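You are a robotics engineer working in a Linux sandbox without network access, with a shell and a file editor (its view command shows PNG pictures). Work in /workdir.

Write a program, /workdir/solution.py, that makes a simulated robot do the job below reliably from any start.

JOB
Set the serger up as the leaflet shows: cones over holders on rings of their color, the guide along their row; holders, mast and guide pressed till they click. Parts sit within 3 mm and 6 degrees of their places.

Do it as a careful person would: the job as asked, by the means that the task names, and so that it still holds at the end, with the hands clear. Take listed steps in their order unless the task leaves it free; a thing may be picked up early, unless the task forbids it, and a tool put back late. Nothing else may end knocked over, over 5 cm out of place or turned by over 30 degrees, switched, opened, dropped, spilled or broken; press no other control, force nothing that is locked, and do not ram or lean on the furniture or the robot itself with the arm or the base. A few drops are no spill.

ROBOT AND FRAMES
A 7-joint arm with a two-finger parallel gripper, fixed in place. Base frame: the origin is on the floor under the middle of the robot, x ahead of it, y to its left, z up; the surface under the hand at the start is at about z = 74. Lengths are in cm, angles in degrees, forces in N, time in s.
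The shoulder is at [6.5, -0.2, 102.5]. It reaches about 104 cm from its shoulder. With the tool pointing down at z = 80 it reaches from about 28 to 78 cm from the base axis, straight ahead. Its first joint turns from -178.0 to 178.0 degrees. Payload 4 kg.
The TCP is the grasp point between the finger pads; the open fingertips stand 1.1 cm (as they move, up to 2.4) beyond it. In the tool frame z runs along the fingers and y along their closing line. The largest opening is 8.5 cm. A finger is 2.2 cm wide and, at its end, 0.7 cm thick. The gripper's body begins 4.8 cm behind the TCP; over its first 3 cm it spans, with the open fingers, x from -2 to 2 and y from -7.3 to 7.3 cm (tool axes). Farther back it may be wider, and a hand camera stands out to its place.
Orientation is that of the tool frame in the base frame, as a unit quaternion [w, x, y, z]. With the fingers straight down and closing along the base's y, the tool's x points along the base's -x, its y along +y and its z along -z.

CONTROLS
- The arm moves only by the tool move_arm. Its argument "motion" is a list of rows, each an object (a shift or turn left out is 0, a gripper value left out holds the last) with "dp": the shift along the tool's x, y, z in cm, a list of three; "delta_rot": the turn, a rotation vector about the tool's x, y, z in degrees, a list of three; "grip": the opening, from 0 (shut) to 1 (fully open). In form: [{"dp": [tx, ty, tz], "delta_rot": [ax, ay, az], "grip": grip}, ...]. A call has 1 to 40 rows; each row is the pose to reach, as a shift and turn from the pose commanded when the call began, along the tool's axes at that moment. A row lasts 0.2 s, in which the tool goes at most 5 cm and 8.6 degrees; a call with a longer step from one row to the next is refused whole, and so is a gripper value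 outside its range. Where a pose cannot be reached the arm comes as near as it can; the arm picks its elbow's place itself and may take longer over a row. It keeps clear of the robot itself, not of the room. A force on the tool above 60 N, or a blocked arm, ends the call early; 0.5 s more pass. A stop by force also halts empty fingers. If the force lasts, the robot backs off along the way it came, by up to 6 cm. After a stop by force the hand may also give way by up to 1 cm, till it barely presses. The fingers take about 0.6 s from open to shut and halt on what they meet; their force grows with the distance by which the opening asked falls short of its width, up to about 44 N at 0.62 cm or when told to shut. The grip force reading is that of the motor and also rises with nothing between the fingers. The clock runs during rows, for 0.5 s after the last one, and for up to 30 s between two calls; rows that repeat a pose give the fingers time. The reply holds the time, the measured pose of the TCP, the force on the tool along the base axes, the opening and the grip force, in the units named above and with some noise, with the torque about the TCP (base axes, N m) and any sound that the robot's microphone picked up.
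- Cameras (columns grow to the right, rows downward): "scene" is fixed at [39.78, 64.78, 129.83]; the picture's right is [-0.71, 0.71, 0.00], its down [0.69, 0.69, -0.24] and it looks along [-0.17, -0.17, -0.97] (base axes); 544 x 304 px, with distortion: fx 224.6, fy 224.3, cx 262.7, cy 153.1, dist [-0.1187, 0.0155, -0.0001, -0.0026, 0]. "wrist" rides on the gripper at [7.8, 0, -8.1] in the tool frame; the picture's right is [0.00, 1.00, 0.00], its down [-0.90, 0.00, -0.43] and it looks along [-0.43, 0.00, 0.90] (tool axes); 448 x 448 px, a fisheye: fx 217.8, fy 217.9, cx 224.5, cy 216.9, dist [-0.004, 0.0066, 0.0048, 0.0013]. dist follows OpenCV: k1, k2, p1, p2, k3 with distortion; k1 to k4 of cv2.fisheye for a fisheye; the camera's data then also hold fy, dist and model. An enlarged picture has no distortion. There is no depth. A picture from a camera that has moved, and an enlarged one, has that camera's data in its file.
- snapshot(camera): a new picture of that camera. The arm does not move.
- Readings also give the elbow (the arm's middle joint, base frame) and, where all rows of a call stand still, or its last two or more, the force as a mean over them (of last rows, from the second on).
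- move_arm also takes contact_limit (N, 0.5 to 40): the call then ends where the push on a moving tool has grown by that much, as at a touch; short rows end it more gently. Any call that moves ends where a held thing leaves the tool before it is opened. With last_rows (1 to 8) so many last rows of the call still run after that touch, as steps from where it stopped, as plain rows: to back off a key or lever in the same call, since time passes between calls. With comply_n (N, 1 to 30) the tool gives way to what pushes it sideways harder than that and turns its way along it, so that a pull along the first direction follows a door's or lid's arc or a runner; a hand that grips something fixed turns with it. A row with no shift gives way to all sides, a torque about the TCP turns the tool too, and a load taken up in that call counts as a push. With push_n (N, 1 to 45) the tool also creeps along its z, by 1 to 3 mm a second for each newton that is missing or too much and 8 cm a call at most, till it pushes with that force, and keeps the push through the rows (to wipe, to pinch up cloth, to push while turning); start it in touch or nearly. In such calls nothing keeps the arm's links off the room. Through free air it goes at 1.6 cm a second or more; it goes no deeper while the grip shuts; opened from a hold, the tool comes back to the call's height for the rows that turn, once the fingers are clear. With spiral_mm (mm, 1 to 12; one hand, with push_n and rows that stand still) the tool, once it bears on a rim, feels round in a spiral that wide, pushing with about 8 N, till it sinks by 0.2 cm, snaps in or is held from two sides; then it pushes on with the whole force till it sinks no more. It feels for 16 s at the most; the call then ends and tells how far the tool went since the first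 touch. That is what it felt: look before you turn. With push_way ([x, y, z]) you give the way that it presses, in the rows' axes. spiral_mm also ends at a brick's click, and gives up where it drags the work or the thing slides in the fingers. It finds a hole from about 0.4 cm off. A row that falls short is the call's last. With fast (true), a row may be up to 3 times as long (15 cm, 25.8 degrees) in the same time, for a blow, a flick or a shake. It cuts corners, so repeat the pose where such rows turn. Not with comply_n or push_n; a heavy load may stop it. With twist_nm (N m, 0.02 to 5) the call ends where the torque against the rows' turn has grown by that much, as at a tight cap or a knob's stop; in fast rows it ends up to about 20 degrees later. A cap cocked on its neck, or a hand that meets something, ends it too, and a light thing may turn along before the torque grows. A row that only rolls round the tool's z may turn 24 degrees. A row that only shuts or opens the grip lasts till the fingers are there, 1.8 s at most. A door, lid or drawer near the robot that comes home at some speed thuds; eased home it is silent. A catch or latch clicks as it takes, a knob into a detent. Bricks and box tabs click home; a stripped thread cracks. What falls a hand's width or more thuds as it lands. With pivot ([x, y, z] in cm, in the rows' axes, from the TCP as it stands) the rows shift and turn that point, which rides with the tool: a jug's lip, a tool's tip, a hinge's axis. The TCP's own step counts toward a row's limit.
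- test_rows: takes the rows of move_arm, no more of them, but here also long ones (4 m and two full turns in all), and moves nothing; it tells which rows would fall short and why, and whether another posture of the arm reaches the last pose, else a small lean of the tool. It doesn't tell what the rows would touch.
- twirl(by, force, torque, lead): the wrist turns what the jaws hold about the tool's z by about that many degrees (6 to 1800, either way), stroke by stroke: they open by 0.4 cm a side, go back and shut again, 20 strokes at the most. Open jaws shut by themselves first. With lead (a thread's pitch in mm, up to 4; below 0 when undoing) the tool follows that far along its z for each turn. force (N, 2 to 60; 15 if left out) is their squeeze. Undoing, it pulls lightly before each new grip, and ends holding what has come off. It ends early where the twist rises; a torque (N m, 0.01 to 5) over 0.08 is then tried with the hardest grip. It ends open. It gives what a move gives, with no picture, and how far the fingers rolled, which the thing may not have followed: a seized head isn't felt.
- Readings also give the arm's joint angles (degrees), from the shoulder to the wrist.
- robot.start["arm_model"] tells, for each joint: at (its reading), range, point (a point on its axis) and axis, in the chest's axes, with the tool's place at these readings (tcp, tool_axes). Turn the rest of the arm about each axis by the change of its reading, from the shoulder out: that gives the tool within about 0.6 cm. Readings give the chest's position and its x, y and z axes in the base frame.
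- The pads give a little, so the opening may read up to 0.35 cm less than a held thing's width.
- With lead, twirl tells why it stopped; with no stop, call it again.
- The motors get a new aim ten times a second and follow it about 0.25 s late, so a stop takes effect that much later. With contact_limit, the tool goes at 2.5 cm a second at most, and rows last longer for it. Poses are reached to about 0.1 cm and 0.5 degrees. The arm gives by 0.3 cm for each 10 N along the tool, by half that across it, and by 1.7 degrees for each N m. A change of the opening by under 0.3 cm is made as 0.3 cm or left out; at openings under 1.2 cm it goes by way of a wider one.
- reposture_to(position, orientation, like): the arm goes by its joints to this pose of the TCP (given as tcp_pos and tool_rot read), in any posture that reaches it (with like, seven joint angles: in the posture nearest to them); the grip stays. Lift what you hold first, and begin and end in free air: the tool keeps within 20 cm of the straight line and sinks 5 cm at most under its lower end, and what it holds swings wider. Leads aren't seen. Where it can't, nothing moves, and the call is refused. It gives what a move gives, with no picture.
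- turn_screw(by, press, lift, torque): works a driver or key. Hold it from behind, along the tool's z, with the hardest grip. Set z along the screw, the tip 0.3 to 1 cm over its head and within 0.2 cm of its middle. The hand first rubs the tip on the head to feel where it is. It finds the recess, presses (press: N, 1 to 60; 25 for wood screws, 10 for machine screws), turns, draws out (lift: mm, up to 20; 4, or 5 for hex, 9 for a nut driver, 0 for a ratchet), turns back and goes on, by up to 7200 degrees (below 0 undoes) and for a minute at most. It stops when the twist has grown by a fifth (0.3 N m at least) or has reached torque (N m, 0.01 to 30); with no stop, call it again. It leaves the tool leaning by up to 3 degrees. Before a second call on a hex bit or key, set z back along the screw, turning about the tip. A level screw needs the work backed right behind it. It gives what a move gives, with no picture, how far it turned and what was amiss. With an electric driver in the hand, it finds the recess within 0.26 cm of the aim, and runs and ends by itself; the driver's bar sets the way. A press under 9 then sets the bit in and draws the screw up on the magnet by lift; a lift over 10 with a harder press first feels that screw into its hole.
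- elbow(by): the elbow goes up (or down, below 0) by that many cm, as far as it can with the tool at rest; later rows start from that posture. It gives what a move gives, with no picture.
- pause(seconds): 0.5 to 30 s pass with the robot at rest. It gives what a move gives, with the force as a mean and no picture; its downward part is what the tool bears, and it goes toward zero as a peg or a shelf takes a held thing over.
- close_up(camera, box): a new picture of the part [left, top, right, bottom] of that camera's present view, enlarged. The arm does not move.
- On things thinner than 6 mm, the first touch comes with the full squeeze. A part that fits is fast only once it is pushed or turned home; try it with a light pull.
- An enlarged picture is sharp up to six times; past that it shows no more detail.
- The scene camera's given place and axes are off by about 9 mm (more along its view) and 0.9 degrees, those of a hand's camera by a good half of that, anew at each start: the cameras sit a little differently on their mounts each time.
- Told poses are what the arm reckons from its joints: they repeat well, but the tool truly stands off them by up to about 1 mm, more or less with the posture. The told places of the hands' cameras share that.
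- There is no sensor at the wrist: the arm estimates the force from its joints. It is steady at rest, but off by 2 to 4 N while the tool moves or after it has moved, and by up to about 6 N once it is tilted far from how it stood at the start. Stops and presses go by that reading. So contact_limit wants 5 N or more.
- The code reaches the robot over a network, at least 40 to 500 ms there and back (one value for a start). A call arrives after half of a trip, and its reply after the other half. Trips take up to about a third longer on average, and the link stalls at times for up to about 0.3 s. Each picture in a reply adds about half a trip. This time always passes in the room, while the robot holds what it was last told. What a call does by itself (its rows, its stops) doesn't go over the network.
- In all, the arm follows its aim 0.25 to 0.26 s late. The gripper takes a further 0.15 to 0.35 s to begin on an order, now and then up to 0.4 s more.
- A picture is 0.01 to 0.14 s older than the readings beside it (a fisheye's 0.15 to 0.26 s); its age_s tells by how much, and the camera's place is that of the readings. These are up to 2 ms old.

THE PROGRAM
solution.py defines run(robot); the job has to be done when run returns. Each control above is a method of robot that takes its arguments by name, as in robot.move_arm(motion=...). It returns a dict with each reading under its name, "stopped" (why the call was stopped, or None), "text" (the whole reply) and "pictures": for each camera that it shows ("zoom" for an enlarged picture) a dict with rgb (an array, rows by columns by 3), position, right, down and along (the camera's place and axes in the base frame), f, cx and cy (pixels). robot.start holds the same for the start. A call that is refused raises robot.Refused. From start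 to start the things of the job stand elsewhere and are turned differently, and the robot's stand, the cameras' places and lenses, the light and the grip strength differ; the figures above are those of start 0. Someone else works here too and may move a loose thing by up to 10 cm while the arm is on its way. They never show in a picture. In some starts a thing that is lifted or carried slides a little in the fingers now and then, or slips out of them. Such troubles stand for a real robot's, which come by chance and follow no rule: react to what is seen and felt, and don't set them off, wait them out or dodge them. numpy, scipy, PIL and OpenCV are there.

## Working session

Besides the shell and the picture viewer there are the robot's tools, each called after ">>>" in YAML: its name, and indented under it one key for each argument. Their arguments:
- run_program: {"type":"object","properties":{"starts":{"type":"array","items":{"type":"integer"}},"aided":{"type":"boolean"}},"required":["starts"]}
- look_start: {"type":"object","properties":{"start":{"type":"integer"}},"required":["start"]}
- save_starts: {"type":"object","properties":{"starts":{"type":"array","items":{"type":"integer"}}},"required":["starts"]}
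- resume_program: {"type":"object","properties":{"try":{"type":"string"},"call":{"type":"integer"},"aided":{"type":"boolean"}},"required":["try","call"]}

Start 0 reads:
time_s: 0.0
tcp_pos: [22.59, 40.07, 102.54]
tool_rot: [0.0, 0.0, 1.0, 0.0]
ft_force: [0.0, 0.0, 0.0]
ft_torque: [0.0, 0.0, 0.0]
grip_width: 8.5
finger_force: 0.0
joint angles: [66.4, 18.4, -1.3, 88.2, 0.4, 73.5, 112.2]
elbow: [11.82, 11.89, 142.41]
chest position: [0.0, 0.01, 102.48]
chest axes: [[1.0, 0.0, 0.0], [0.0, 1.0, 0.0], [0.0, 0.0, 1.0]]
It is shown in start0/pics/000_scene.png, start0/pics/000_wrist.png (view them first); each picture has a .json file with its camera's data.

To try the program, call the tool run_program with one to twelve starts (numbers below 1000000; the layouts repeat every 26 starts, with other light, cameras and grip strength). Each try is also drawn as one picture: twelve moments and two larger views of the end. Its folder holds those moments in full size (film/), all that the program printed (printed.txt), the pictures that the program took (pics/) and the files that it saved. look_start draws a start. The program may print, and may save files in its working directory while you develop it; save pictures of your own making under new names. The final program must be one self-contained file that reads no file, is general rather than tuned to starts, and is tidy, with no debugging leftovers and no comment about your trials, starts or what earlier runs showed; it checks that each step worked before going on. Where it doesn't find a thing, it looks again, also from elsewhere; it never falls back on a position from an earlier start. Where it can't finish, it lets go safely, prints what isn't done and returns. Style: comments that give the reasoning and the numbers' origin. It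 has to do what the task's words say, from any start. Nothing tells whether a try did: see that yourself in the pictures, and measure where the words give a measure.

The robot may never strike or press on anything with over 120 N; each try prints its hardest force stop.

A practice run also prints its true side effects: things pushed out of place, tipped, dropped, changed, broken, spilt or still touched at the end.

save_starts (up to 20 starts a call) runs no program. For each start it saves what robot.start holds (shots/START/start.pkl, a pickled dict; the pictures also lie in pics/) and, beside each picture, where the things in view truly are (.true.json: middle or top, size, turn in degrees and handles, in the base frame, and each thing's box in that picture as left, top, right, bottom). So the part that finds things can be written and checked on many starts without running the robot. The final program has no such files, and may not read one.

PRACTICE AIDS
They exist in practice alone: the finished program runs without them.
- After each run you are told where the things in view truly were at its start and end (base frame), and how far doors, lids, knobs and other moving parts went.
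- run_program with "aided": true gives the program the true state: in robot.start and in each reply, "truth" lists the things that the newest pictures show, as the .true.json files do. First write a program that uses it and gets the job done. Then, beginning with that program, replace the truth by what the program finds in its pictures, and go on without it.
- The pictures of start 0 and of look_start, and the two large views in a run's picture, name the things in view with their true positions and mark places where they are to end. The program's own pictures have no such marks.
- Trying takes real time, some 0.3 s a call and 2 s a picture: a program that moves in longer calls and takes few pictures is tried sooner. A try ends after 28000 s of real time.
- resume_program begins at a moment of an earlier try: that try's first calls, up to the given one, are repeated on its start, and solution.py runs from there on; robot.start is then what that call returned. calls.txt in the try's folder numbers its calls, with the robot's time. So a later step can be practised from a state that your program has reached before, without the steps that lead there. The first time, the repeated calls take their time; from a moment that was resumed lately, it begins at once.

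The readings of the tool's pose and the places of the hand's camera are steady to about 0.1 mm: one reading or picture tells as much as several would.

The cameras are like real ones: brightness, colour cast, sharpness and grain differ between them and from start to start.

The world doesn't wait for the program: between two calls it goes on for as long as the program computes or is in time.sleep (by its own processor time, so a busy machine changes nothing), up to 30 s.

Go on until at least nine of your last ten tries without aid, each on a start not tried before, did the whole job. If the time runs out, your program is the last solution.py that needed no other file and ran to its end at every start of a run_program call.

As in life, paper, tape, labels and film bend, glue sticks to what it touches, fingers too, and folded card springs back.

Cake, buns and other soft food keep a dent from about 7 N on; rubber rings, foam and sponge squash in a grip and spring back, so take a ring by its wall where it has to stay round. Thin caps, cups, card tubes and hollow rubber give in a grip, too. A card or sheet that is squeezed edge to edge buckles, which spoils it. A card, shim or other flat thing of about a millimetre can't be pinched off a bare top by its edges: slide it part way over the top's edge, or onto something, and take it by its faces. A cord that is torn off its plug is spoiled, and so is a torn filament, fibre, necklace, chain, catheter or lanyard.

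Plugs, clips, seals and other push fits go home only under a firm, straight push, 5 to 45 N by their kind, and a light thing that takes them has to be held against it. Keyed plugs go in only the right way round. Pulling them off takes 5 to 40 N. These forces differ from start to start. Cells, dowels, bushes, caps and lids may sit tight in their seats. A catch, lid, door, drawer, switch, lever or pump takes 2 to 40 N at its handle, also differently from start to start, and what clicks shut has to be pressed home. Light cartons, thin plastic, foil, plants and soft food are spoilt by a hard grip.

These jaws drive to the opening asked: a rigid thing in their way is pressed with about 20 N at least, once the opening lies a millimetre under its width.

```bash
cd /workdir && ls -laR . | head -50 && cat start0/pics/*.json; nproc; python3 -V
```

```text
.:
total 16
drwxr-xr-x  4 agent agent 4096 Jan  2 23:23 .
drwxr-xr-x 22 root  root  4096 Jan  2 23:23 ..
drwxr-xr-x  2 agent agent 4096 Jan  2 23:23 pics
drwxr-xr-x  3 agent agent 4096 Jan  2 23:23 start0

./pics:
total 8
drwxr-xr-x 2 agent agent 4096 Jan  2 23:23 .
drwxr-xr-x 4 agent agent 4096 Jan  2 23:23 ..

./start0:
total 12
drwxr-xr-x 3 agent agent 4096 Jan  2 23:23 .
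drwxr-xr-x 4 agent agent 4096 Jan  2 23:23 ..
drwxr-xr-x 2 agent agent 4096 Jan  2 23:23 pics

./start0/pics:
total 536
drwxr-xr-x 2 agent agent   4096 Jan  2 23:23 .
drwxr-xr-x 3 agent agent   4096 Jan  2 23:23 ..
-rw-r--r-- 1 agent agent    274 Jan  1  1970 000_scene.json
-rw-r--r-- 1 agent agent 228031 Jan  1  1970 000_scene.png
-rw-r--r-- 1 agent agent    266 Jan  1  1970 000_wrist.json
-rw-r--r-- 1 agent agent 299257 Jan  1  1970 000_wrist.png
{"position": [39.78, 64.78, 129.83], "right": [-0.7064, 0.7078, 0.0], "down": [0.6864, 0.685, -0.244], "along": [-0.1727, -0.1724, -0.9698], "f": 224.6, "cx": 262.7, "cy": 153.1, "fy": 224.3, "dist": [-0.1187, 0.0155, -0.0001, -0.0026, 0], "model": "radial", "age_s": 0.082}{"position": [14.73, 40.05, 110.6], "right": [0.0034, 1.0, 0.0014], "down": [0.903, -0.0037, 0.4298], "along": [0.4298, -0.0003, -0.903], "f": 217.8, "cx": 224.5, "cy": 216.9, "fy": 217.9, "dist": [-0.004, 0.0066, 0.0048, 0.0013], "model": "fisheye", "age_s": 0.229}2
Python 3.13.15
```

View /workdir/start0/pics/000_scene.png

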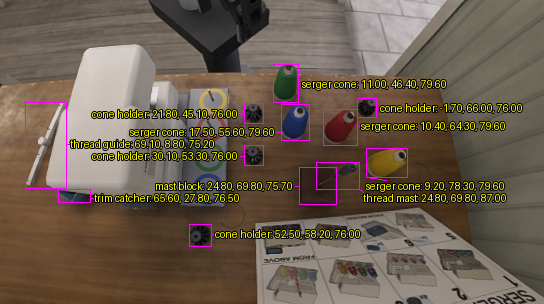

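View /workdir/start0/pics/000_wrist.png

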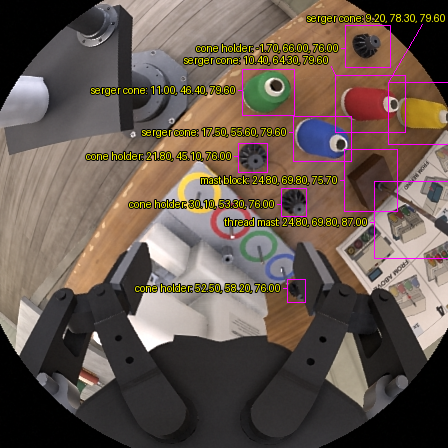

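>>> save_starts:
  starts: [0,1,2,3,4,5,6,7,8,9,10,11,12]

```text
shots/0: start.pkl, pics/000_scene.true.json, pics/000_wrist.true.json
shots/1: start.pkl, pics/000_scene.true.json, pics/000_wrist.true.json
shots/2: start.pkl, pics/000_scene.true.json, pics/000_wrist.true.json
shots/3: start.pkl, pics/000_scene.true.json, pics/000_wrist.true.json
shots/4: start.pkl, pics/000_scene.true.json, pics/000_wrist.true.json
shots/5: start.pkl, pics/000_scene.true.json, pics/000_wrist.true.json
shots/6: start.pkl, pics/000_scene.true.json, pics/000_wrist.true.json
shots/7: start.pkl, pics/000_scene.true.json, pics/000_wrist.true.json
shots/8: start.pkl, pics/000_scene.true.json, pics/000_wrist.true.json
shots/9: start.pkl, pics/000_scene.true.json, pics/000_wrist.true.json
shots/10: start.pkl, pics/000_scene.true.json, pics/000_wrist.true.json
shots/11: start.pkl, pics/000_scene.true.json, pics/000_wrist.true.json
shots/12: start.pkl, pics/000_scene.true.json, pics/000_wrist.true.json
```

```bash
cd /workdir && ls -R shots | head -30; ls pics; cat shots/0/pics/*.true.json
```

```text
shots:
0
1
10
11
12
2
3
4
5
6
7
8
9

shots/0:
pics
start.pkl

shots/0/pics:
000_scene.json
000_scene.png
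000_scene.true.json
000_wrist.json
000_wrist.png
000_wrist.true.json

shots/1:
pics
start.pkl
{"time_s": 0.0, "things": [{"name": "serger cone", "centre": [9.2, 78.3, 79.6], "size": [6.4, 6.1, 11.2], "yaw": 28.0, "tilt": 0, "foot_top_z": [74.0, 85.2], "box": [366, 148, 407, 177]}, {"name": "serger cone", "centre": [10.4, 64.3, 79.6], "size": [6.4, 6.1, 11.2], "yaw": -37.0, "tilt": 0, "foot_top_z": [74.0, 85.2], "box": [323, 109, 357, 145]}, {"name": "serger cone", "centre": [11.0, 46.4, 79.6], "size": [6.4, 6.1, 11.2], "yaw": 48.0, "tilt": 0, "foot_top_z": [74.0, 85.2], "box": [273, 64, 298, 102]}, {"name": "serger cone", "centre": [17.5, 55.6, 79.6], "size": [6.4, 6.1, 11.2], "yaw": 43.0, "tilt": 0, "foot_top_z": [74.0, 85.2], "box": [281, 104, 309, 140]}, {"name": "trim catcher", "centre": [65.6, 27.8, 76.5], "size": [10.0, 5.2, 5.0], "yaw": 20.0, "tilt": 0, "foot_top_z": [74.0, 79.0], "box": [58, 189, 90, 202]}, {"name": "cone holder", "centre": [-1.7, 66.0, 76.0], "size": [4.9, 4.9, 4.0], "yaw": 37.0, "tilt": 0, "foot_top_z": [74.0, 78.0], "box": [357, 98, 376, 117]}, {"name": "cone holder", "centre": [21.8, 45.1, 76.0], "size": [4.9, 4.9, 4.0], "yaw": -30.0, "tilt": 0, "foot_top_z": [74.0, 78.0], "box": [244, 103, 263, 123]}, {"name": "cone holder", "centre": [52.5, 58.2, 76.0], "size": [4.9, 4.9, 4.0], "yaw": -32.0, "tilt": 0, "foot_top_z": [74.0, 78.0], "box": [189, 224, 211, 246]}, {"name": "cone holder", "centre": [30.1, 53.3, 76.0], "size": [4.9, 4.9, 4.0], "yaw": -51.0, "tilt": 0, "foot_top_z": [74.0, 78.0], "box": [244, 145, 263, 165]}, {"name": "thread mast", "centre": [24.8, 69.8, 87.0], "size": [1.6, 1.6, 24.4], "yaw": -48.0, "tilt": 0, "foot_top_z": [74.8, 99.2], "box": [316, 162, 359, 189]}, {"name": "thread guide", "centre": [69.1, 8.8, 75.2], "size": [25.0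, 2.2, 2.5], "yaw": 33.0, "tilt": 0, "foot_top_z": [74.0, 76.5], "box": [25, 102, 66, 188]}, {"name": "mast block", "centre": [24.8, 69.8, 75.7], "size": [8.0, 8.0, 3.4], "yaw": -48.0, "tilt": 0, "foot_top_z": [74.0, 77.4], "box": [299, 167, 336, 204]}]}{"time_s": 0.0, "things": [{"name": "serger cone", "centre": [9.2, 78.3, 79.6], "size": [6.4, 6.1, 11.2], "yaw": 28.0, "tilt": 0, "foot_top_z": [74.0, 85.2], "box": [388, 82, 457, 144]}, {"name": "serger cone", "centre": [10.4, 64.3, 79.6], "size": [6.4, 6.1, 11.2], "yaw": -37.0, "tilt": 0, "foot_top_z": [74.0, 85.2], "box": [335, 75, 405, 132]}, {"name": "serger cone", "centre": [11.0, 46.4, 79.6], "size": [6.4, 6.1, 11.2], "yaw": 48.0, "tilt": 0, "foot_top_z": [74.0, 85.2], "box": [242, 69, 294, 115]}, {"name": "serger cone", "centre": [17.5, 55.6, 79.6], "size": [6.4, 6.1, 11.2], "yaw": 43.0, "tilt": 0, "foot_top_z": [74.0, 85.2], "box": [293, 116, 351, 161]}, {"name": "trim catcher", "centre": [65.6, 27.8, 76.5], "size": [10.0, 5.2, 5.0], "yaw": 20.0, "tilt": 0, "foot_top_z": [74.0, 79.0]}, {"name": "cone holder", "centre": [-1.7, 66.0, 76.0], "size": [4.9, 4.9, 4.0], "yaw": 37.0, "tilt": 0, "foot_top_z": [74.0, 78.0], "box": [345, 25, 390, 67]}, {"name": "cone holder", "centre": [21.8, 45.1, 76.0], "size": [4.9, 4.9, 4.0], "yaw": -30.0, "tilt": 0, "foot_top_z": [74.0, 78.0], "box": [238, 143, 267, 172]}, {"name": "cone holder", "centre": [52.5, 58.2, 76.0], "size": [4.9, 4.9, 4.0], "yaw": -32.0, "tilt": 0, "foot_top_z": [74.0, 78.0], "box": [287, 279, 305, 302]}, {"name": "cone holder", "centre": [30.1, 53.3, 76.0], "size": [4.9, 4.9, 4.0], "yaw": -51.0, "tilt": 0, "foot_top_z": [74.0, 78.0], "box": [281, 188, 306, 216]}, {"name": "thread mast", "centre": [24.8, 69.8, 87.0], "size": [1.6, 1.6, 24.4], "yaw": -48.0, "tilt":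 0, "foot_top_z": [74.8, 99.2], "box": [374, 181, 468, 258]}, {"name": "thread guide", "centre": [69.1, 8.8, 75.2], "size": [25.0, 2.2, 2.5], "yaw": 33.0, "tilt": 0, "foot_top_z": [74.0, 76.5]}, {"name": "mast block", "centre": [24.8, 69.8, 75.7], "size": [8.0, 8.0, 3.4], "yaw": -48.0, "tilt": 0, "foot_top_z": [74.0, 77.4], "box": [344, 149, 397, 211]}]}
```

>>> save_starts:
  starts: [13,14,15,16,17,18,19,20,21,22,23,24,25]

```text
shots/13: start.pkl, pics/000_scene.true.json, pics/000_wrist.true.json
shots/14: start.pkl, pics/000_scene.true.json, pics/000_wrist.true.json
shots/15: start.pkl, pics/000_scene.true.json, pics/000_wrist.true.json
shots/16: start.pkl, pics/000_scene.true.json, pics/000_wrist.true.json
shots/17: start.pkl, pics/000_scene.true.json, pics/000_wrist.true.json
shots/18: start.pkl, pics/000_scene.true.json, pics/000_wrist.true.json
shots/19: start.pkl, pics/000_scene.true.json, pics/000_wrist.true.json
shots/20: start.pkl, pics/000_scene.true.json, pics/000_wrist.true.json
shots/21: start.pkl, pics/000_scene.true.json, pics/000_wrist.true.json
shots/22: start.pkl, pics/000_scene.true.json, pics/000_wrist.true.json
shots/23: start.pkl, pics/000_scene.true.json, pics/000_wrist.true.json
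shots/24: start.pkl, pics/000_scene.true.json, pics/000_wrist.true.json
shots/25: start.pkl, pics/000_scene.true.json, pics/000_wrist.true.json
```

```bash
cd /workdir && cat > /tmp/m.py <<'E'
import pickle,json,cv2,numpy as np
s=pickle.load(open('shots/0/start.pkl','rb'))
for k,v in s.items():
    if k!='pictures': print(k,v)
print({k:{a:(b if a!='rgb' else b.shape) for a,b in v.items()} for k,v in s['pictures'].items()})
for part in range(3):
    ims=[cv2.imread(f'shots/{i}/pics/000_scene.png') for i in range(part*9,min(26,part*9+9))]
    for i,im in enumerate(ims): cv2.putText(im,str(part*9+i),(5,20),0,.7,(0,255,255),2)
    while len(ims)<9: ims.append(ims[0]*0)
    cv2.imwrite(f'/tmp/sc{part}.png',np.vstack([np.hstack(ims[r*3:r*3+3]) for r in range(3)]))
for i in range(26):
    s=pickle.load(open(f'shots/{i}/start.pkl','rb'))
    p=s['pictures']['scene']
    print(i,s['tcp_pos'],s['tool_rot'],p['position'],p['along'],p['f'],s.get('chest position'))
E
python3 /tmp/m.py
```

```text
stopped None
text time_s: 0.0
tcp_pos: [22.59, 40.07, 102.54]
tool_rot: [0.0, 0.0, 1.0, 0.0]
ft_force: [0.0, 0.0, 0.0]
ft_torque: [0.0, 0.0, 0.0]
grip_width: 8.5
finger_force: 0.0
joint angles: [66.4, 18.4, -1.3, 88.2, 0.4, 73.5, 112.2]
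elbow: [11.82, 11.89, 142.41]
chest position: [0.0, 0.01, 102.48]
chest axes: [[1.0, 0.0, 0.0], [0.0, 1.0, 0.0], [0.0, 0.0, 1.0]]
time_s 0.0
tcp_pos [22.59, 40.07, 102.54]
tool_rot [0.0, 0.0, 1.0, 0.0]
ft_force [0.0, 0.0, 0.0]
ft_torque [0.0, 0.0, 0.0]
grip_width 8.5
finger_force 0.0
joint angles [66.4, 18.4, -1.3, 88.2, 0.4, 73.5, 112.2]
elbow [11.82, 11.89, 142.41]
chest position [0.0, 0.01, 102.48]
chest axes [[1.0, 0.0, 0.0], [0.0, 1.0, 0.0], [0.0, 0.0, 1.0]]
arm_model {'at': [66.38, 18.35, -1.34, 88.17, 0.43, 73.46, 112.18], 'range': [[-175.0, 175.0], [-126.0, 126.0], [-175.0, 175.0], [2.0, 145.0], [-175.0, 175.0], [-117.0, 117.0], [-175.0, 175.0]], 'point': [[6.0, 0.0, -12.84], [6.49, -0.22, 0.0], [9.73, 5.6, 19.97], [11.79, 11.91, 39.94], [18.76, 30.65, 34.02], [22.59, 40.06, 31.01], [22.57, 40.07, 14.26]], 'axis': [[0.0, 0.0, 1.0], [-0.9162, 0.4006, 0.0], [-0.1261, -0.2885, -0.9491], [-0.9249, 0.3802, 0.0074], [-0.3626, -0.8875, 0.2843], [-0.9257, 0.3782, 0.0001], [-0.0001, -0.0004, 1.0]], 'slides': [False, False, False, False, False, False, False], 'tcp': [22.57, 40.08, 0.06], 'tool_axes': [[-1.0, 0.0008, -0.0001], [0.0008, 1.0, 0.0004], [0.0001, 0.0004, -1.0]]}
{'scene': {'position': array([ 39.78,  64.78, 129.83]), 'right': array([-0.7064,  0.7078,  0.    ]), 'down': array([ 0.6864,  0.685 , -0.244 ]), 'along': array([-0.1727, -0.1724, -0.9698]), 'f': 224.6, 'cx': 262.7, 'cy': 153.1, 'fy': 224.3, 'dist': array([-1.187e-01,  1.550e-02, -1.000e-04, -2.600e-03,  0.000e+00]), 'model': 'radial', 'age_s': 0.082, 'rgb': (304, 544, 3)}, 'wrist': {'position': array([ 14.73,  40.05, 110.6 ]), 'right': array([0.0034, 1.    , 0.0014]), 'down': array([ 0.903 , -0.0037,  0.4298]), 'along': array([ 4.298e-01, -3.000e-04, -9.030e-01]), 'f': 217.8, 'cx': 224.5, 'cy': 216.9, 'fy':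 217.9, 'dist': array([-0.004 ,  0.0066,  0.0048,  0.0013]), 'model': 'fisheye', 'age_s': 0.229, 'rgb': (448, 448, 3)}}
0 [22.59, 40.07, 102.54] [0.0, 0.0, 1.0, 0.0] [ 39.78  64.78 129.83] [-0.1727 -0.1724 -0.9698] 224.6 [0.0, 0.01, 102.48]
1 [44.83, -10.36, 104.84] [0.0, -0.001, 1.0, 0.0] [  5.35  49.21 146.12] [ 0.2745 -0.6136 -0.7403] 293.5 [0.0, -0.01, 102.48]
2 [27.73, -36.69, 108.44] [-0.001, 0.0, 1.0, 0.001] [ 39.99 -49.48 145.9 ] [-0.0077  0.4088 -0.9126] 285.4 [0.0, -0.01, 102.49]
3 [44.84, 10.32, 112.1] [0.0, 0.0, 1.0, 0.0] [ 39.57  64.49 145.97] [-0.3333 -0.3982 -0.8546] 285.5 [0.02, -0.01, 102.47]
4 [45.94, 2.19, 104.48] [0.0, 0.0, 1.0, -0.001] [  5.81  49.85 146.1 ] [ 0.6369 -0.1133 -0.7626] 282.0 [0.0, -0.01, 102.48]
5 [44.99, -9.4, 107.29] [-0.001, -0.001, 1.0, 0.0] [ 22.96  49.92 130.13] [ 0.7503 -0.0655 -0.6578] 224.6 [0.01, 0.0, 102.46]
6 [45.59, 5.89, 106.12] [0.0, -0.002, 1.0, 0.001] [ 40.01  49.51 145.89] [ 0.0083 -0.3857 -0.9226] 267.6 [0.01, 0.01, 102.47]
7 [27.26, 37.33, 103.74] [0.0, -0.001, 1.0, 0.0] [ 39.99  49.7  145.83] [-0.0089 -0.2356 -0.9718] 244.9 [-0.0, 0.01, 102.48]
8 [43.59, -8.48, 110.22] [0.0, 0.0, 1.0, 0.0] [ 39.85 -49.51 145.91] [-0.1178  0.3872 -0.9144] 274.0 [-0.0, -0.0, 102.47]
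9 [42.03, 9.52, 106.92] [0.001, 0.0, 1.0, 0.0] [ 23.22  48.6  144.31] [ 0.3612 -0.4196 -0.8328] 245.4 [0.01, -0.01, 102.48]
10 [22.48, 30.17, 110.68] [0.0, 0.0, 1.0, 0.0] [ 39.94  49.81 145.8 ] [-0.0505 -0.144  -0.9883] 251.9 [-0.0, -0.01, 102.48]
11 [21.91, 40.46, 106.44] [0.0, 0.0, 1.0, 0.001] [ 39.52  64.69 145.93] [-0.3687 -0.241  -0.8978] 290.8 [0.0, -0.0, 102.47]
12 [38.52, 25.06, 112.2] [0.0, -0.001, 1.0, 0.0] [  5.62  49.49 146.08] [ 0.4899 -0.4023 -0.7734] 304.1 [0.01, 0.0, 102.5]
13 [23.85, 39.35, 105.74] [0.0, 0.0, 1.0, 0.0] [ 39.96  49.71 145.82] [-0.0282 -0.223  -0.9744] 254.7 [0.02, 0.01, 102.48]
14 [44.78, -30.83, 103.83] [0.001, 0.0, 1.0, 0.0] [  4.89  63.94 130.36] [-0.0893 -0.8263 -0.556 ] 224.6 [0.0, 0.01, 102.49]
15 [42.2, 18.16, 102.48] [-0.001, -0.001, 1.0, 0.0] [ 39.88  49.71 145.84] [-0.0937 -0.2308 -0.9685] 254.1 [-0.01, 0.01, 102.48]
16 [44.18, -12.82, 109.89] [0.001, 0.0, 1.0, -0.001] [ 40.09  49.3  146.01] [ 0.0697 -0.5513 -0.8314] 245.4 [0.01, 0.03, 102.48]
17 [10.31, 44.5, 101.35] [0.0, 0.001, 1.0, 0.0] [ 39.47  64.49 129.93] [-0.4175 -0.3958 -0.818 ] 300.3 [-0.0, 0.0, 102.48]
18 [27.77, 36.65, 109.83] [0.0, 0.0, 1.0, 0.001] [ 39.61  64.53 129.95] [-0.3028 -0.3658 -0.8801] 224.6 [0.0, 0.01, 102.48]
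19 [33.86, -34.25, 104.98] [0.0, 0.0, 1.0, -0.001] [ 39.93 -49.48 145.91] [-0.0597  0.4077 -0.9112] 259.9 [-0.02, 0.01, 102.49]
20 [45.79, -1.42, 112.16] [0.001, -0.001, 1.0, -0.001] [ 22.66 -49.37 146.17] [ 0.5119  0.4903 -0.7053] 280.6 [0.0, 0.01, 102.49]
21 [42.53, -11.89, 106.36] [0.0, -0.001, 1.0, 0.001] [ 39.84 -49.34 145.99] [-0.1247  0.5203 -0.8448] 224.6 [0.02, 0.0, 102.47]
22 [36.94, 30.18, 104.11] [0.0, 0.0, 1.0, 0.0] [  5.7   50.24 146.03] [ 0.5507  0.1864 -0.8136] 241.7 [0.02, -0.01, 102.48]
23 [46.04, 1.0, 105.52] [0.002, 0.001, 1.0, 0.001] [  5.97  49.99 146.23] [ 0.7537 -0.0083 -0.6571] 224.6 [-0.0, -0.01, 102.47]
24 [45.96, 0.61, 102.63] [0.001, 0.0, 1.0, 0.001] [ 21.88  49.03 146.26] [-0.0964 -0.762  -0.6403] 276.5 [0.01, -0.01, 102.47]
25 [45.98, -2.17, 108.48] [0.001, 0.0, 1.0, 0.0] [  5.24  49.25 146.06] [ 0.1839 -0.5899 -0.7863] 276.0 [0.01, 0.0, 102.49]
```

View /tmp/sc0.png

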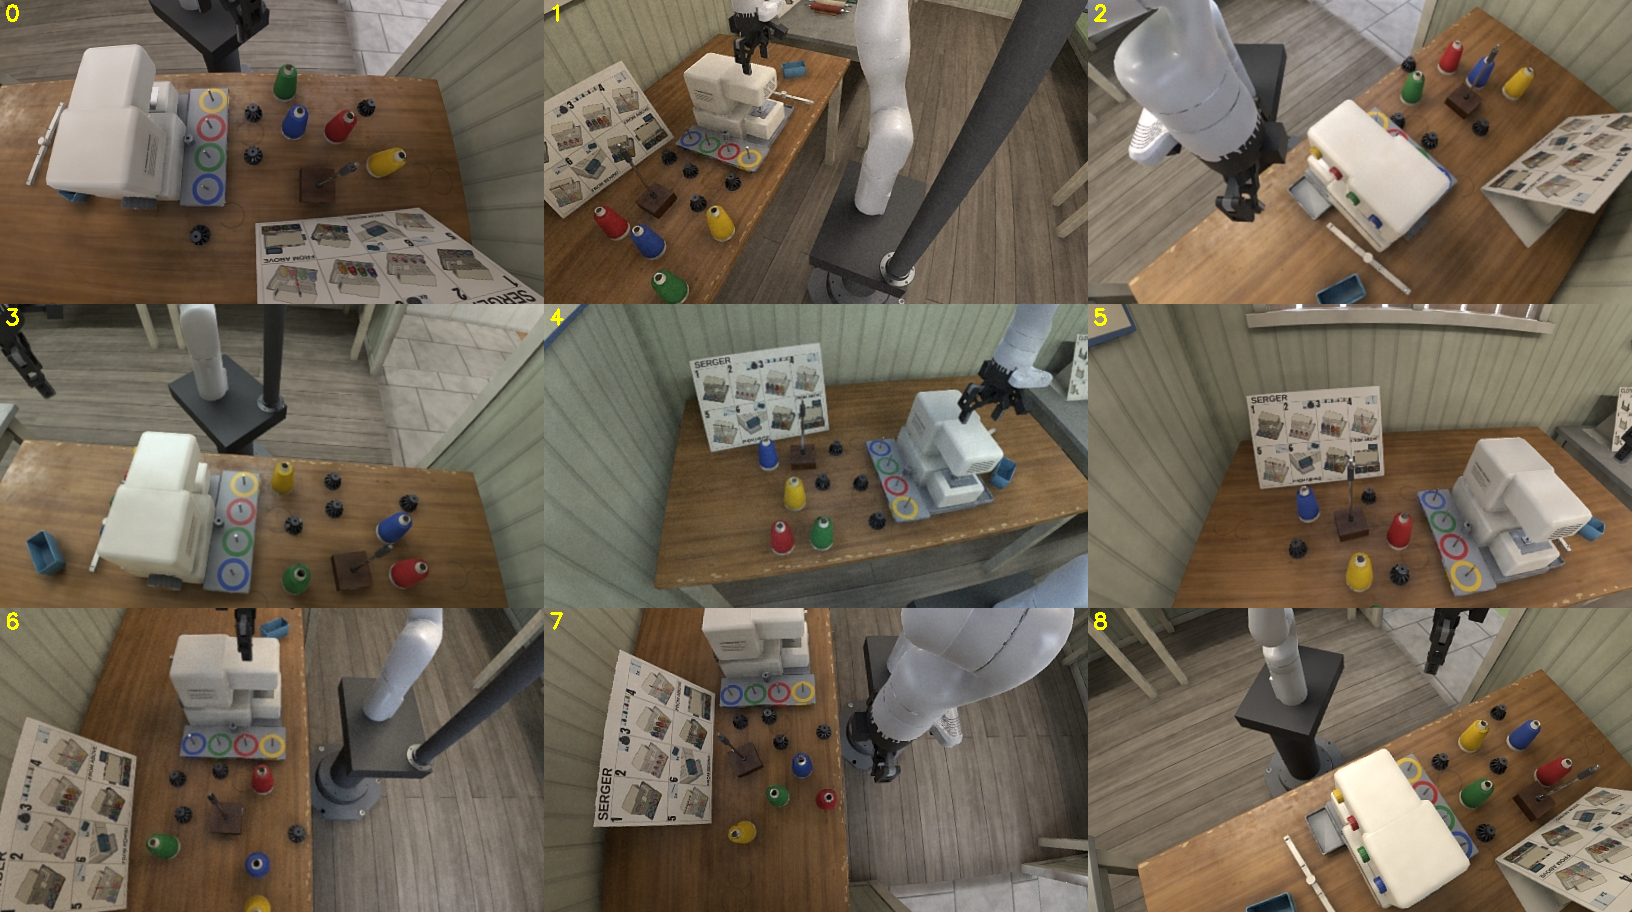

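View /tmp/sc1.png

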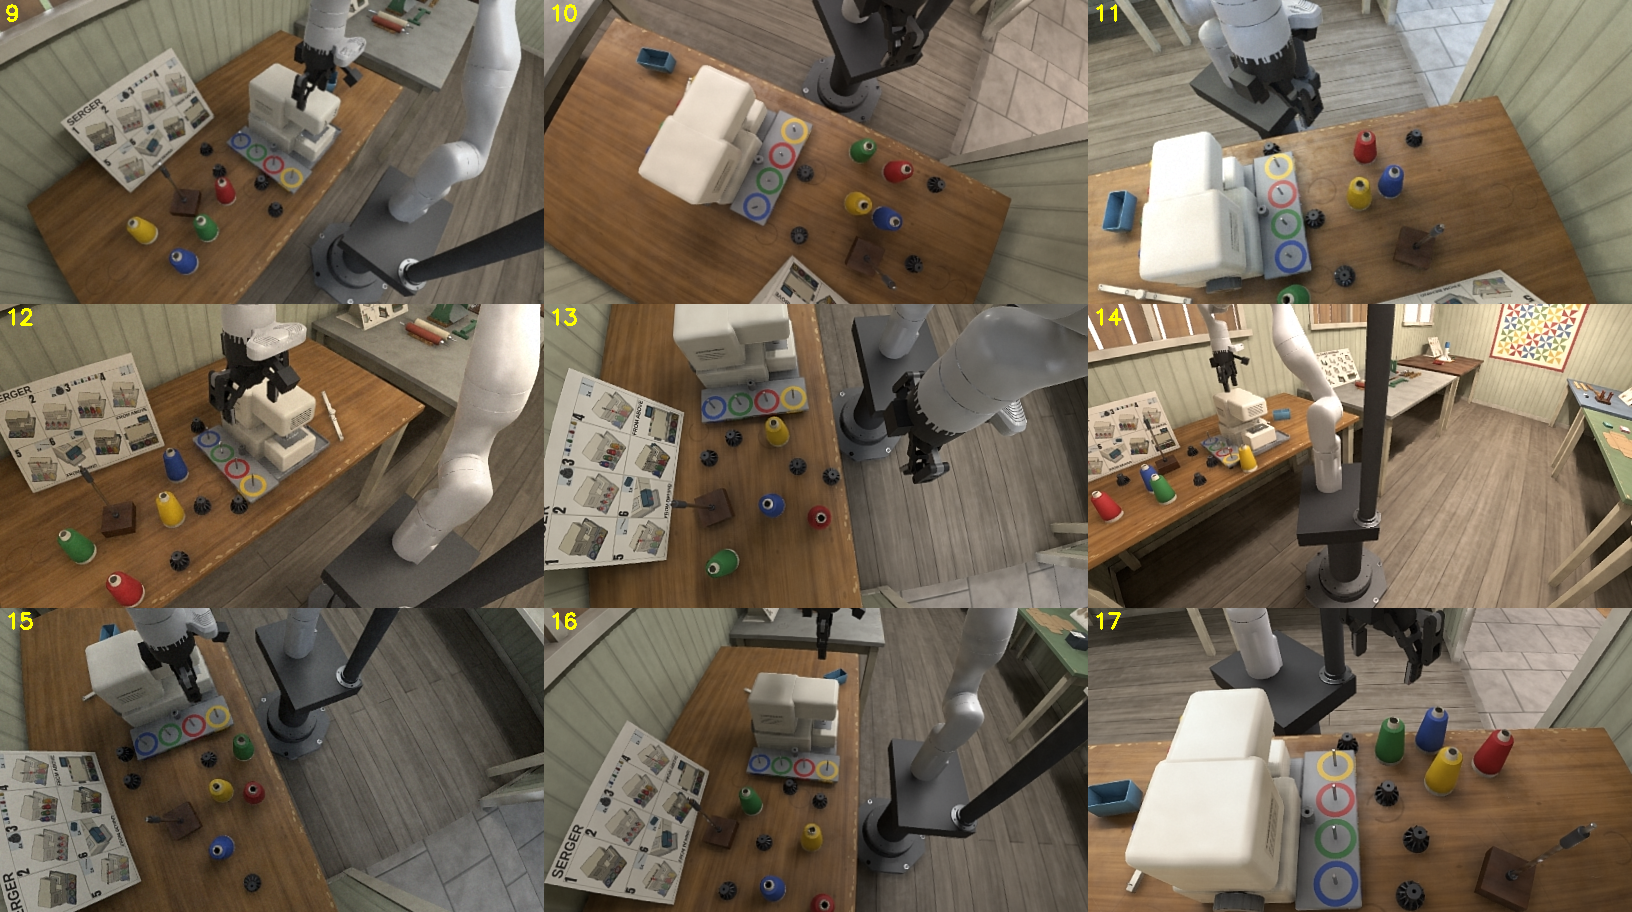

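View /tmp/sc2.png

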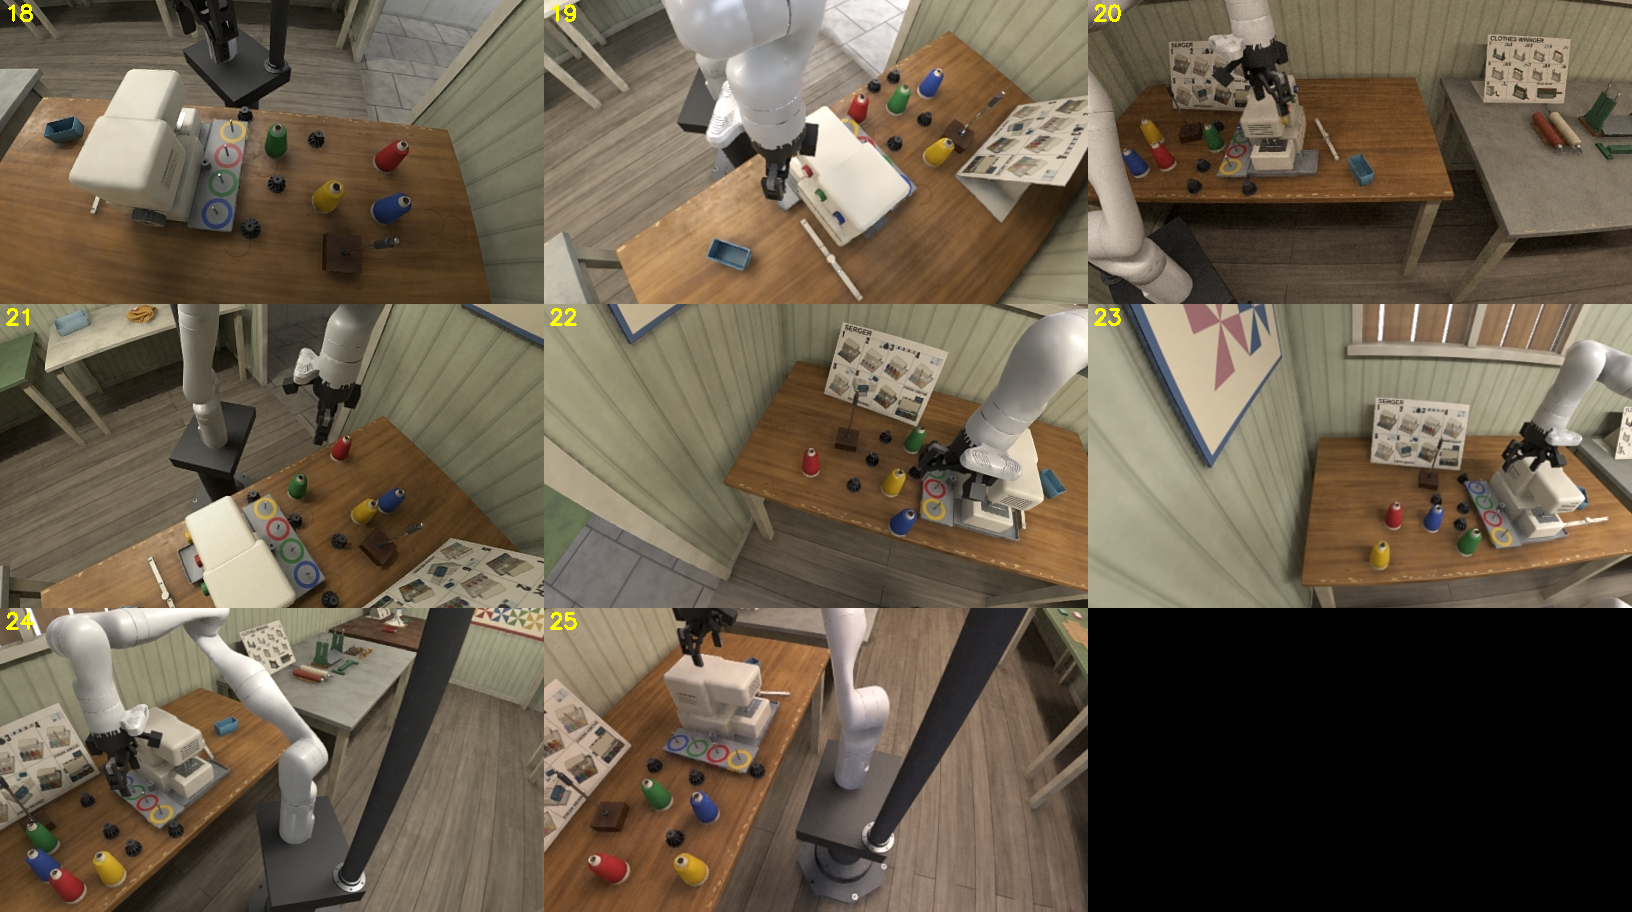

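```bash
cd /workdir && cat > solution.py <<'E'
def run(robot):
    for box in ([155,78,305,190],[160,85,230,140],[225,80,300,135],[165,130,240,188],[230,125,305,185]):
        r=robot.close_up(camera='scene',box=box)
        print(r['text'], {k:(v if k!='rgb' else v.shape) for k,v in r['pictures']['zoom'].items()})
    print(robot.start.get('truth'))
E
```

```text
(no output)
```

>>> run_program:
  starts: [5]
  aided: true

```text
start 5: the program ran to its end; ended at 3 s after 5 calls; force stops 0; side effects: none; picture: runs/003_start5/film.png
truly, at the start (base frame, cm): serger cone middle [43.6, 45.7, 79.6], turned -133.0 degrees; serger cone middle [52.9, 34.1, 79.6], turned -110.0 degrees; serger cone middle [32.6, 43.9, 79.6], turned 130.0 degrees; serger cone middle [63.6, 58.3, 79.6], turned 103.0 degrees; trim catcher middle [47.6, -24.3, 76.5], turned -144.0 degrees; cone holder middle [43.3, 35.8, 76.0], turned 160.0 degrees; cone holder middle [30.1, 16.4, 76.0], turned -26.0 degrees; cone holder middle [52.2, 60.8, 76.0], turned 129.0 degrees; cone holder middle [67.8, 39.9, 76.0], turned 42.0 degrees; thread mast middle [58.2, 46.4, 87.0], turned -81.0 degrees; thread guide middle [53.7, -13.6, 75.2], turned 2.0 degrees
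truly, at the end (base frame, cm): serger cone middle [43.6, 45.7, 79.6], turned -133.0 degrees; serger cone middle [52.9, 34.1, 79.6], turned -110.0 degrees; serger cone middle [32.6, 43.9, 79.6], turned 130.0 degrees; serger cone middle [63.6, 58.3, 79.6], turned 103.0 degrees; trim catcher middle [47.6, -24.3, 76.5], turned -144.0 degrees; cone holder middle [43.3, 35.8, 76.0], turned 160.0 degrees; cone holder middle [30.1, 16.4, 76.0], turned -26.0 degrees; cone holder middle [52.2, 60.8, 76.0], turned 129.0 degrees; cone holder middle [67.8, 39.9, 76.0], turned 42.0 degrees; thread mast middle [58.2, 46.4, 87.0], turned -81.0 degrees; thread guide middle [53.7, -13.6, 75.2], turned 2.0 degrees
g': array([ 0.7503, -0.0655, -0.6578]), 'f': 1202.5, 'cx': 643.7, 'cy': 377.7, 'age_s': 0.03, 'rgb': (307, 544, 3)}
5.45 times; it has an f, cx and cy of its own {'position': array([ 22.96,  49.92, 130.13]), 'right': array([-0.087 , -0.9962,  0.    ]), 'down': array([-0.6553,  0.0572, -0.7532]), 'along': array([ 0.7503, -0.0655, -0.6578]), 'f': 1223.4, 'cx': 272.2, 'cy': 405.7, 'age_s': 0.037, 'rgb': (307, 544, 3)}
5.17 times; it has an f, cx and cy of its own {'position': array([ 22.96,  49.92, 130.13]), 'right': array([-0.087 , -0.9962,  0.    ]), 'down': array([-0.6553,  0.0572, -0.7532]), 'along': array([ 0.7503, -0.0655, -0.6578]), 'f': 1160.6, 'cx': 588.7, 'cy': 122.2, 'age_s': 0.051, 'rgb': (307, 544, 3)}
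5.07 times; it has an f, cx and cy of its own {'position': array([ 22.96,  49.92, 130.13]), 'right': array([-0.087 , -0.9962,  0.    ]), 'down': array([-0.6553,  0.0572, -0.7532]), 'along': array([ 0.7503, -0.0655, -0.6578]), 'f': 1139.7, 'cx': 247.0, 'cy': 143.8, 'age_s': 0.045, 'rgb': (307, 544, 3)}
[{'name': 'serger cone', 'centre': [43.6, 45.7, 79.6], 'size': [6.4, 6.1, 11.2], 'yaw': -133.0, 'tilt': 0, 'foot_top_z': [74.0, 85.2]}, {'name': 'serger cone', 'centre': [52.9, 34.1, 79.6], 'size': [6.4, 6.1, 11.2], 'yaw': -110.0, 'tilt': 0, 'foot_top_z': [74.0, 85.2]}, {'name': 'serger cone', 'centre': [32.6, 43.9, 79.6], 'size': [6.4, 6.1, 11.2], 'yaw': 130.0, 'tilt': 0, 'foot_top_z': [74.0, 85.2]}, {'name': 'serger cone', 'centre': [63.6, 58.3, 79.6], 'size': [6.4, 6.1, 11.2], 'yaw': 103.0, 'tilt': 0, 'foot_top_z': [74.0, 85.2]}, {'name': 'trim catcher', 'centre': [47.6, -24.3, 76.5], 'size': [10.0, 5.2, 5.0], 'yaw': -144.0, 'tilt': 0, 'foot_top_z': [74.0, 79.0]}, {'name': 'cone holder', 'centre': [43.3, 35.8, 76.0], 'size': [4.9, 4.9, 4.0], 'yaw': 160.0, 'tilt': 0, 'foot_top_z': [74.0, 78.0]}, {'name': 'cone holder', 'centre': [30.1, 16.4, 76.0], 'size': [4.9, 4.9, 4.0], 'yaw': -26.0, 'tilt': 0, 'foot_top_z': [74.0, 78.0]}, {'name': 'cone holder', 'centre': [52.2, 60.8, 76.0], 'size': [4.9, 4.9, 4.0], 'yaw': 129.0, 'tilt': 0, 'foot_top_z': [74.0, 78.0]}, {'name': 'cone holder', 'centre': [67.8, 39.9, 76.0], 'size': [4.9, 4.9, 4.0], 'yaw': 42.0, 'tilt': 0, 'foot_top_z': [74.0, 78.0]}, {'name': 'thread mast', 'centre': [58.2, 46.4, 87.0], 'size': [1.6, 1.6, 24.4], 'yaw': -81.0, 'tilt': 0, 'foot_top_z': [74.8, 99.2]}, {'name': 'thread guide', 'centre': [53.7, -13.6, 75.2], 'size': [25.0, 2.2, 2.5], 'yaw': 2.0, 'tilt': 0, 'foot_top_z': [74.0, 76.5]}]
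```

```bash
cd /workdir && ls -R runs/003_start5; python3 -c "
import cv2,glob,numpy as np
f=sorted(glob.glob('runs/003_start5/pics/*zoom.png'))
ims=[cv2.resize(cv2.imread(x),(816,460),interpolation=cv2.INTER_CUBIC) for x in f]
cv2.imwrite('/tmp/a.png',np.vstack([np.hstack(ims[1:3]),np.hstack(ims[3:5])]))"
```

```text
runs/003_start5:
calls.txt
film
film.png
pics
printed.txt
solution.py

runs/003_start5/film:
00_0s.png
01_0s.png
02_0s.png
03_0s.png
04_0s.png
05_0s.png
06_3s.png
07_3s.png
08_3s.png
09_3s.png
10_3s.png
11_3s.png

runs/003_start5/pics:
000_scene.json
000_scene.png
000_wrist.json
000_wrist.png
001_zoom.json
001_zoom.png
002_zoom.json
002_zoom.png
003_zoom.json
003_zoom.png
004_zoom.json
004_zoom.png
005_zoom.json
005_zoom.png
```

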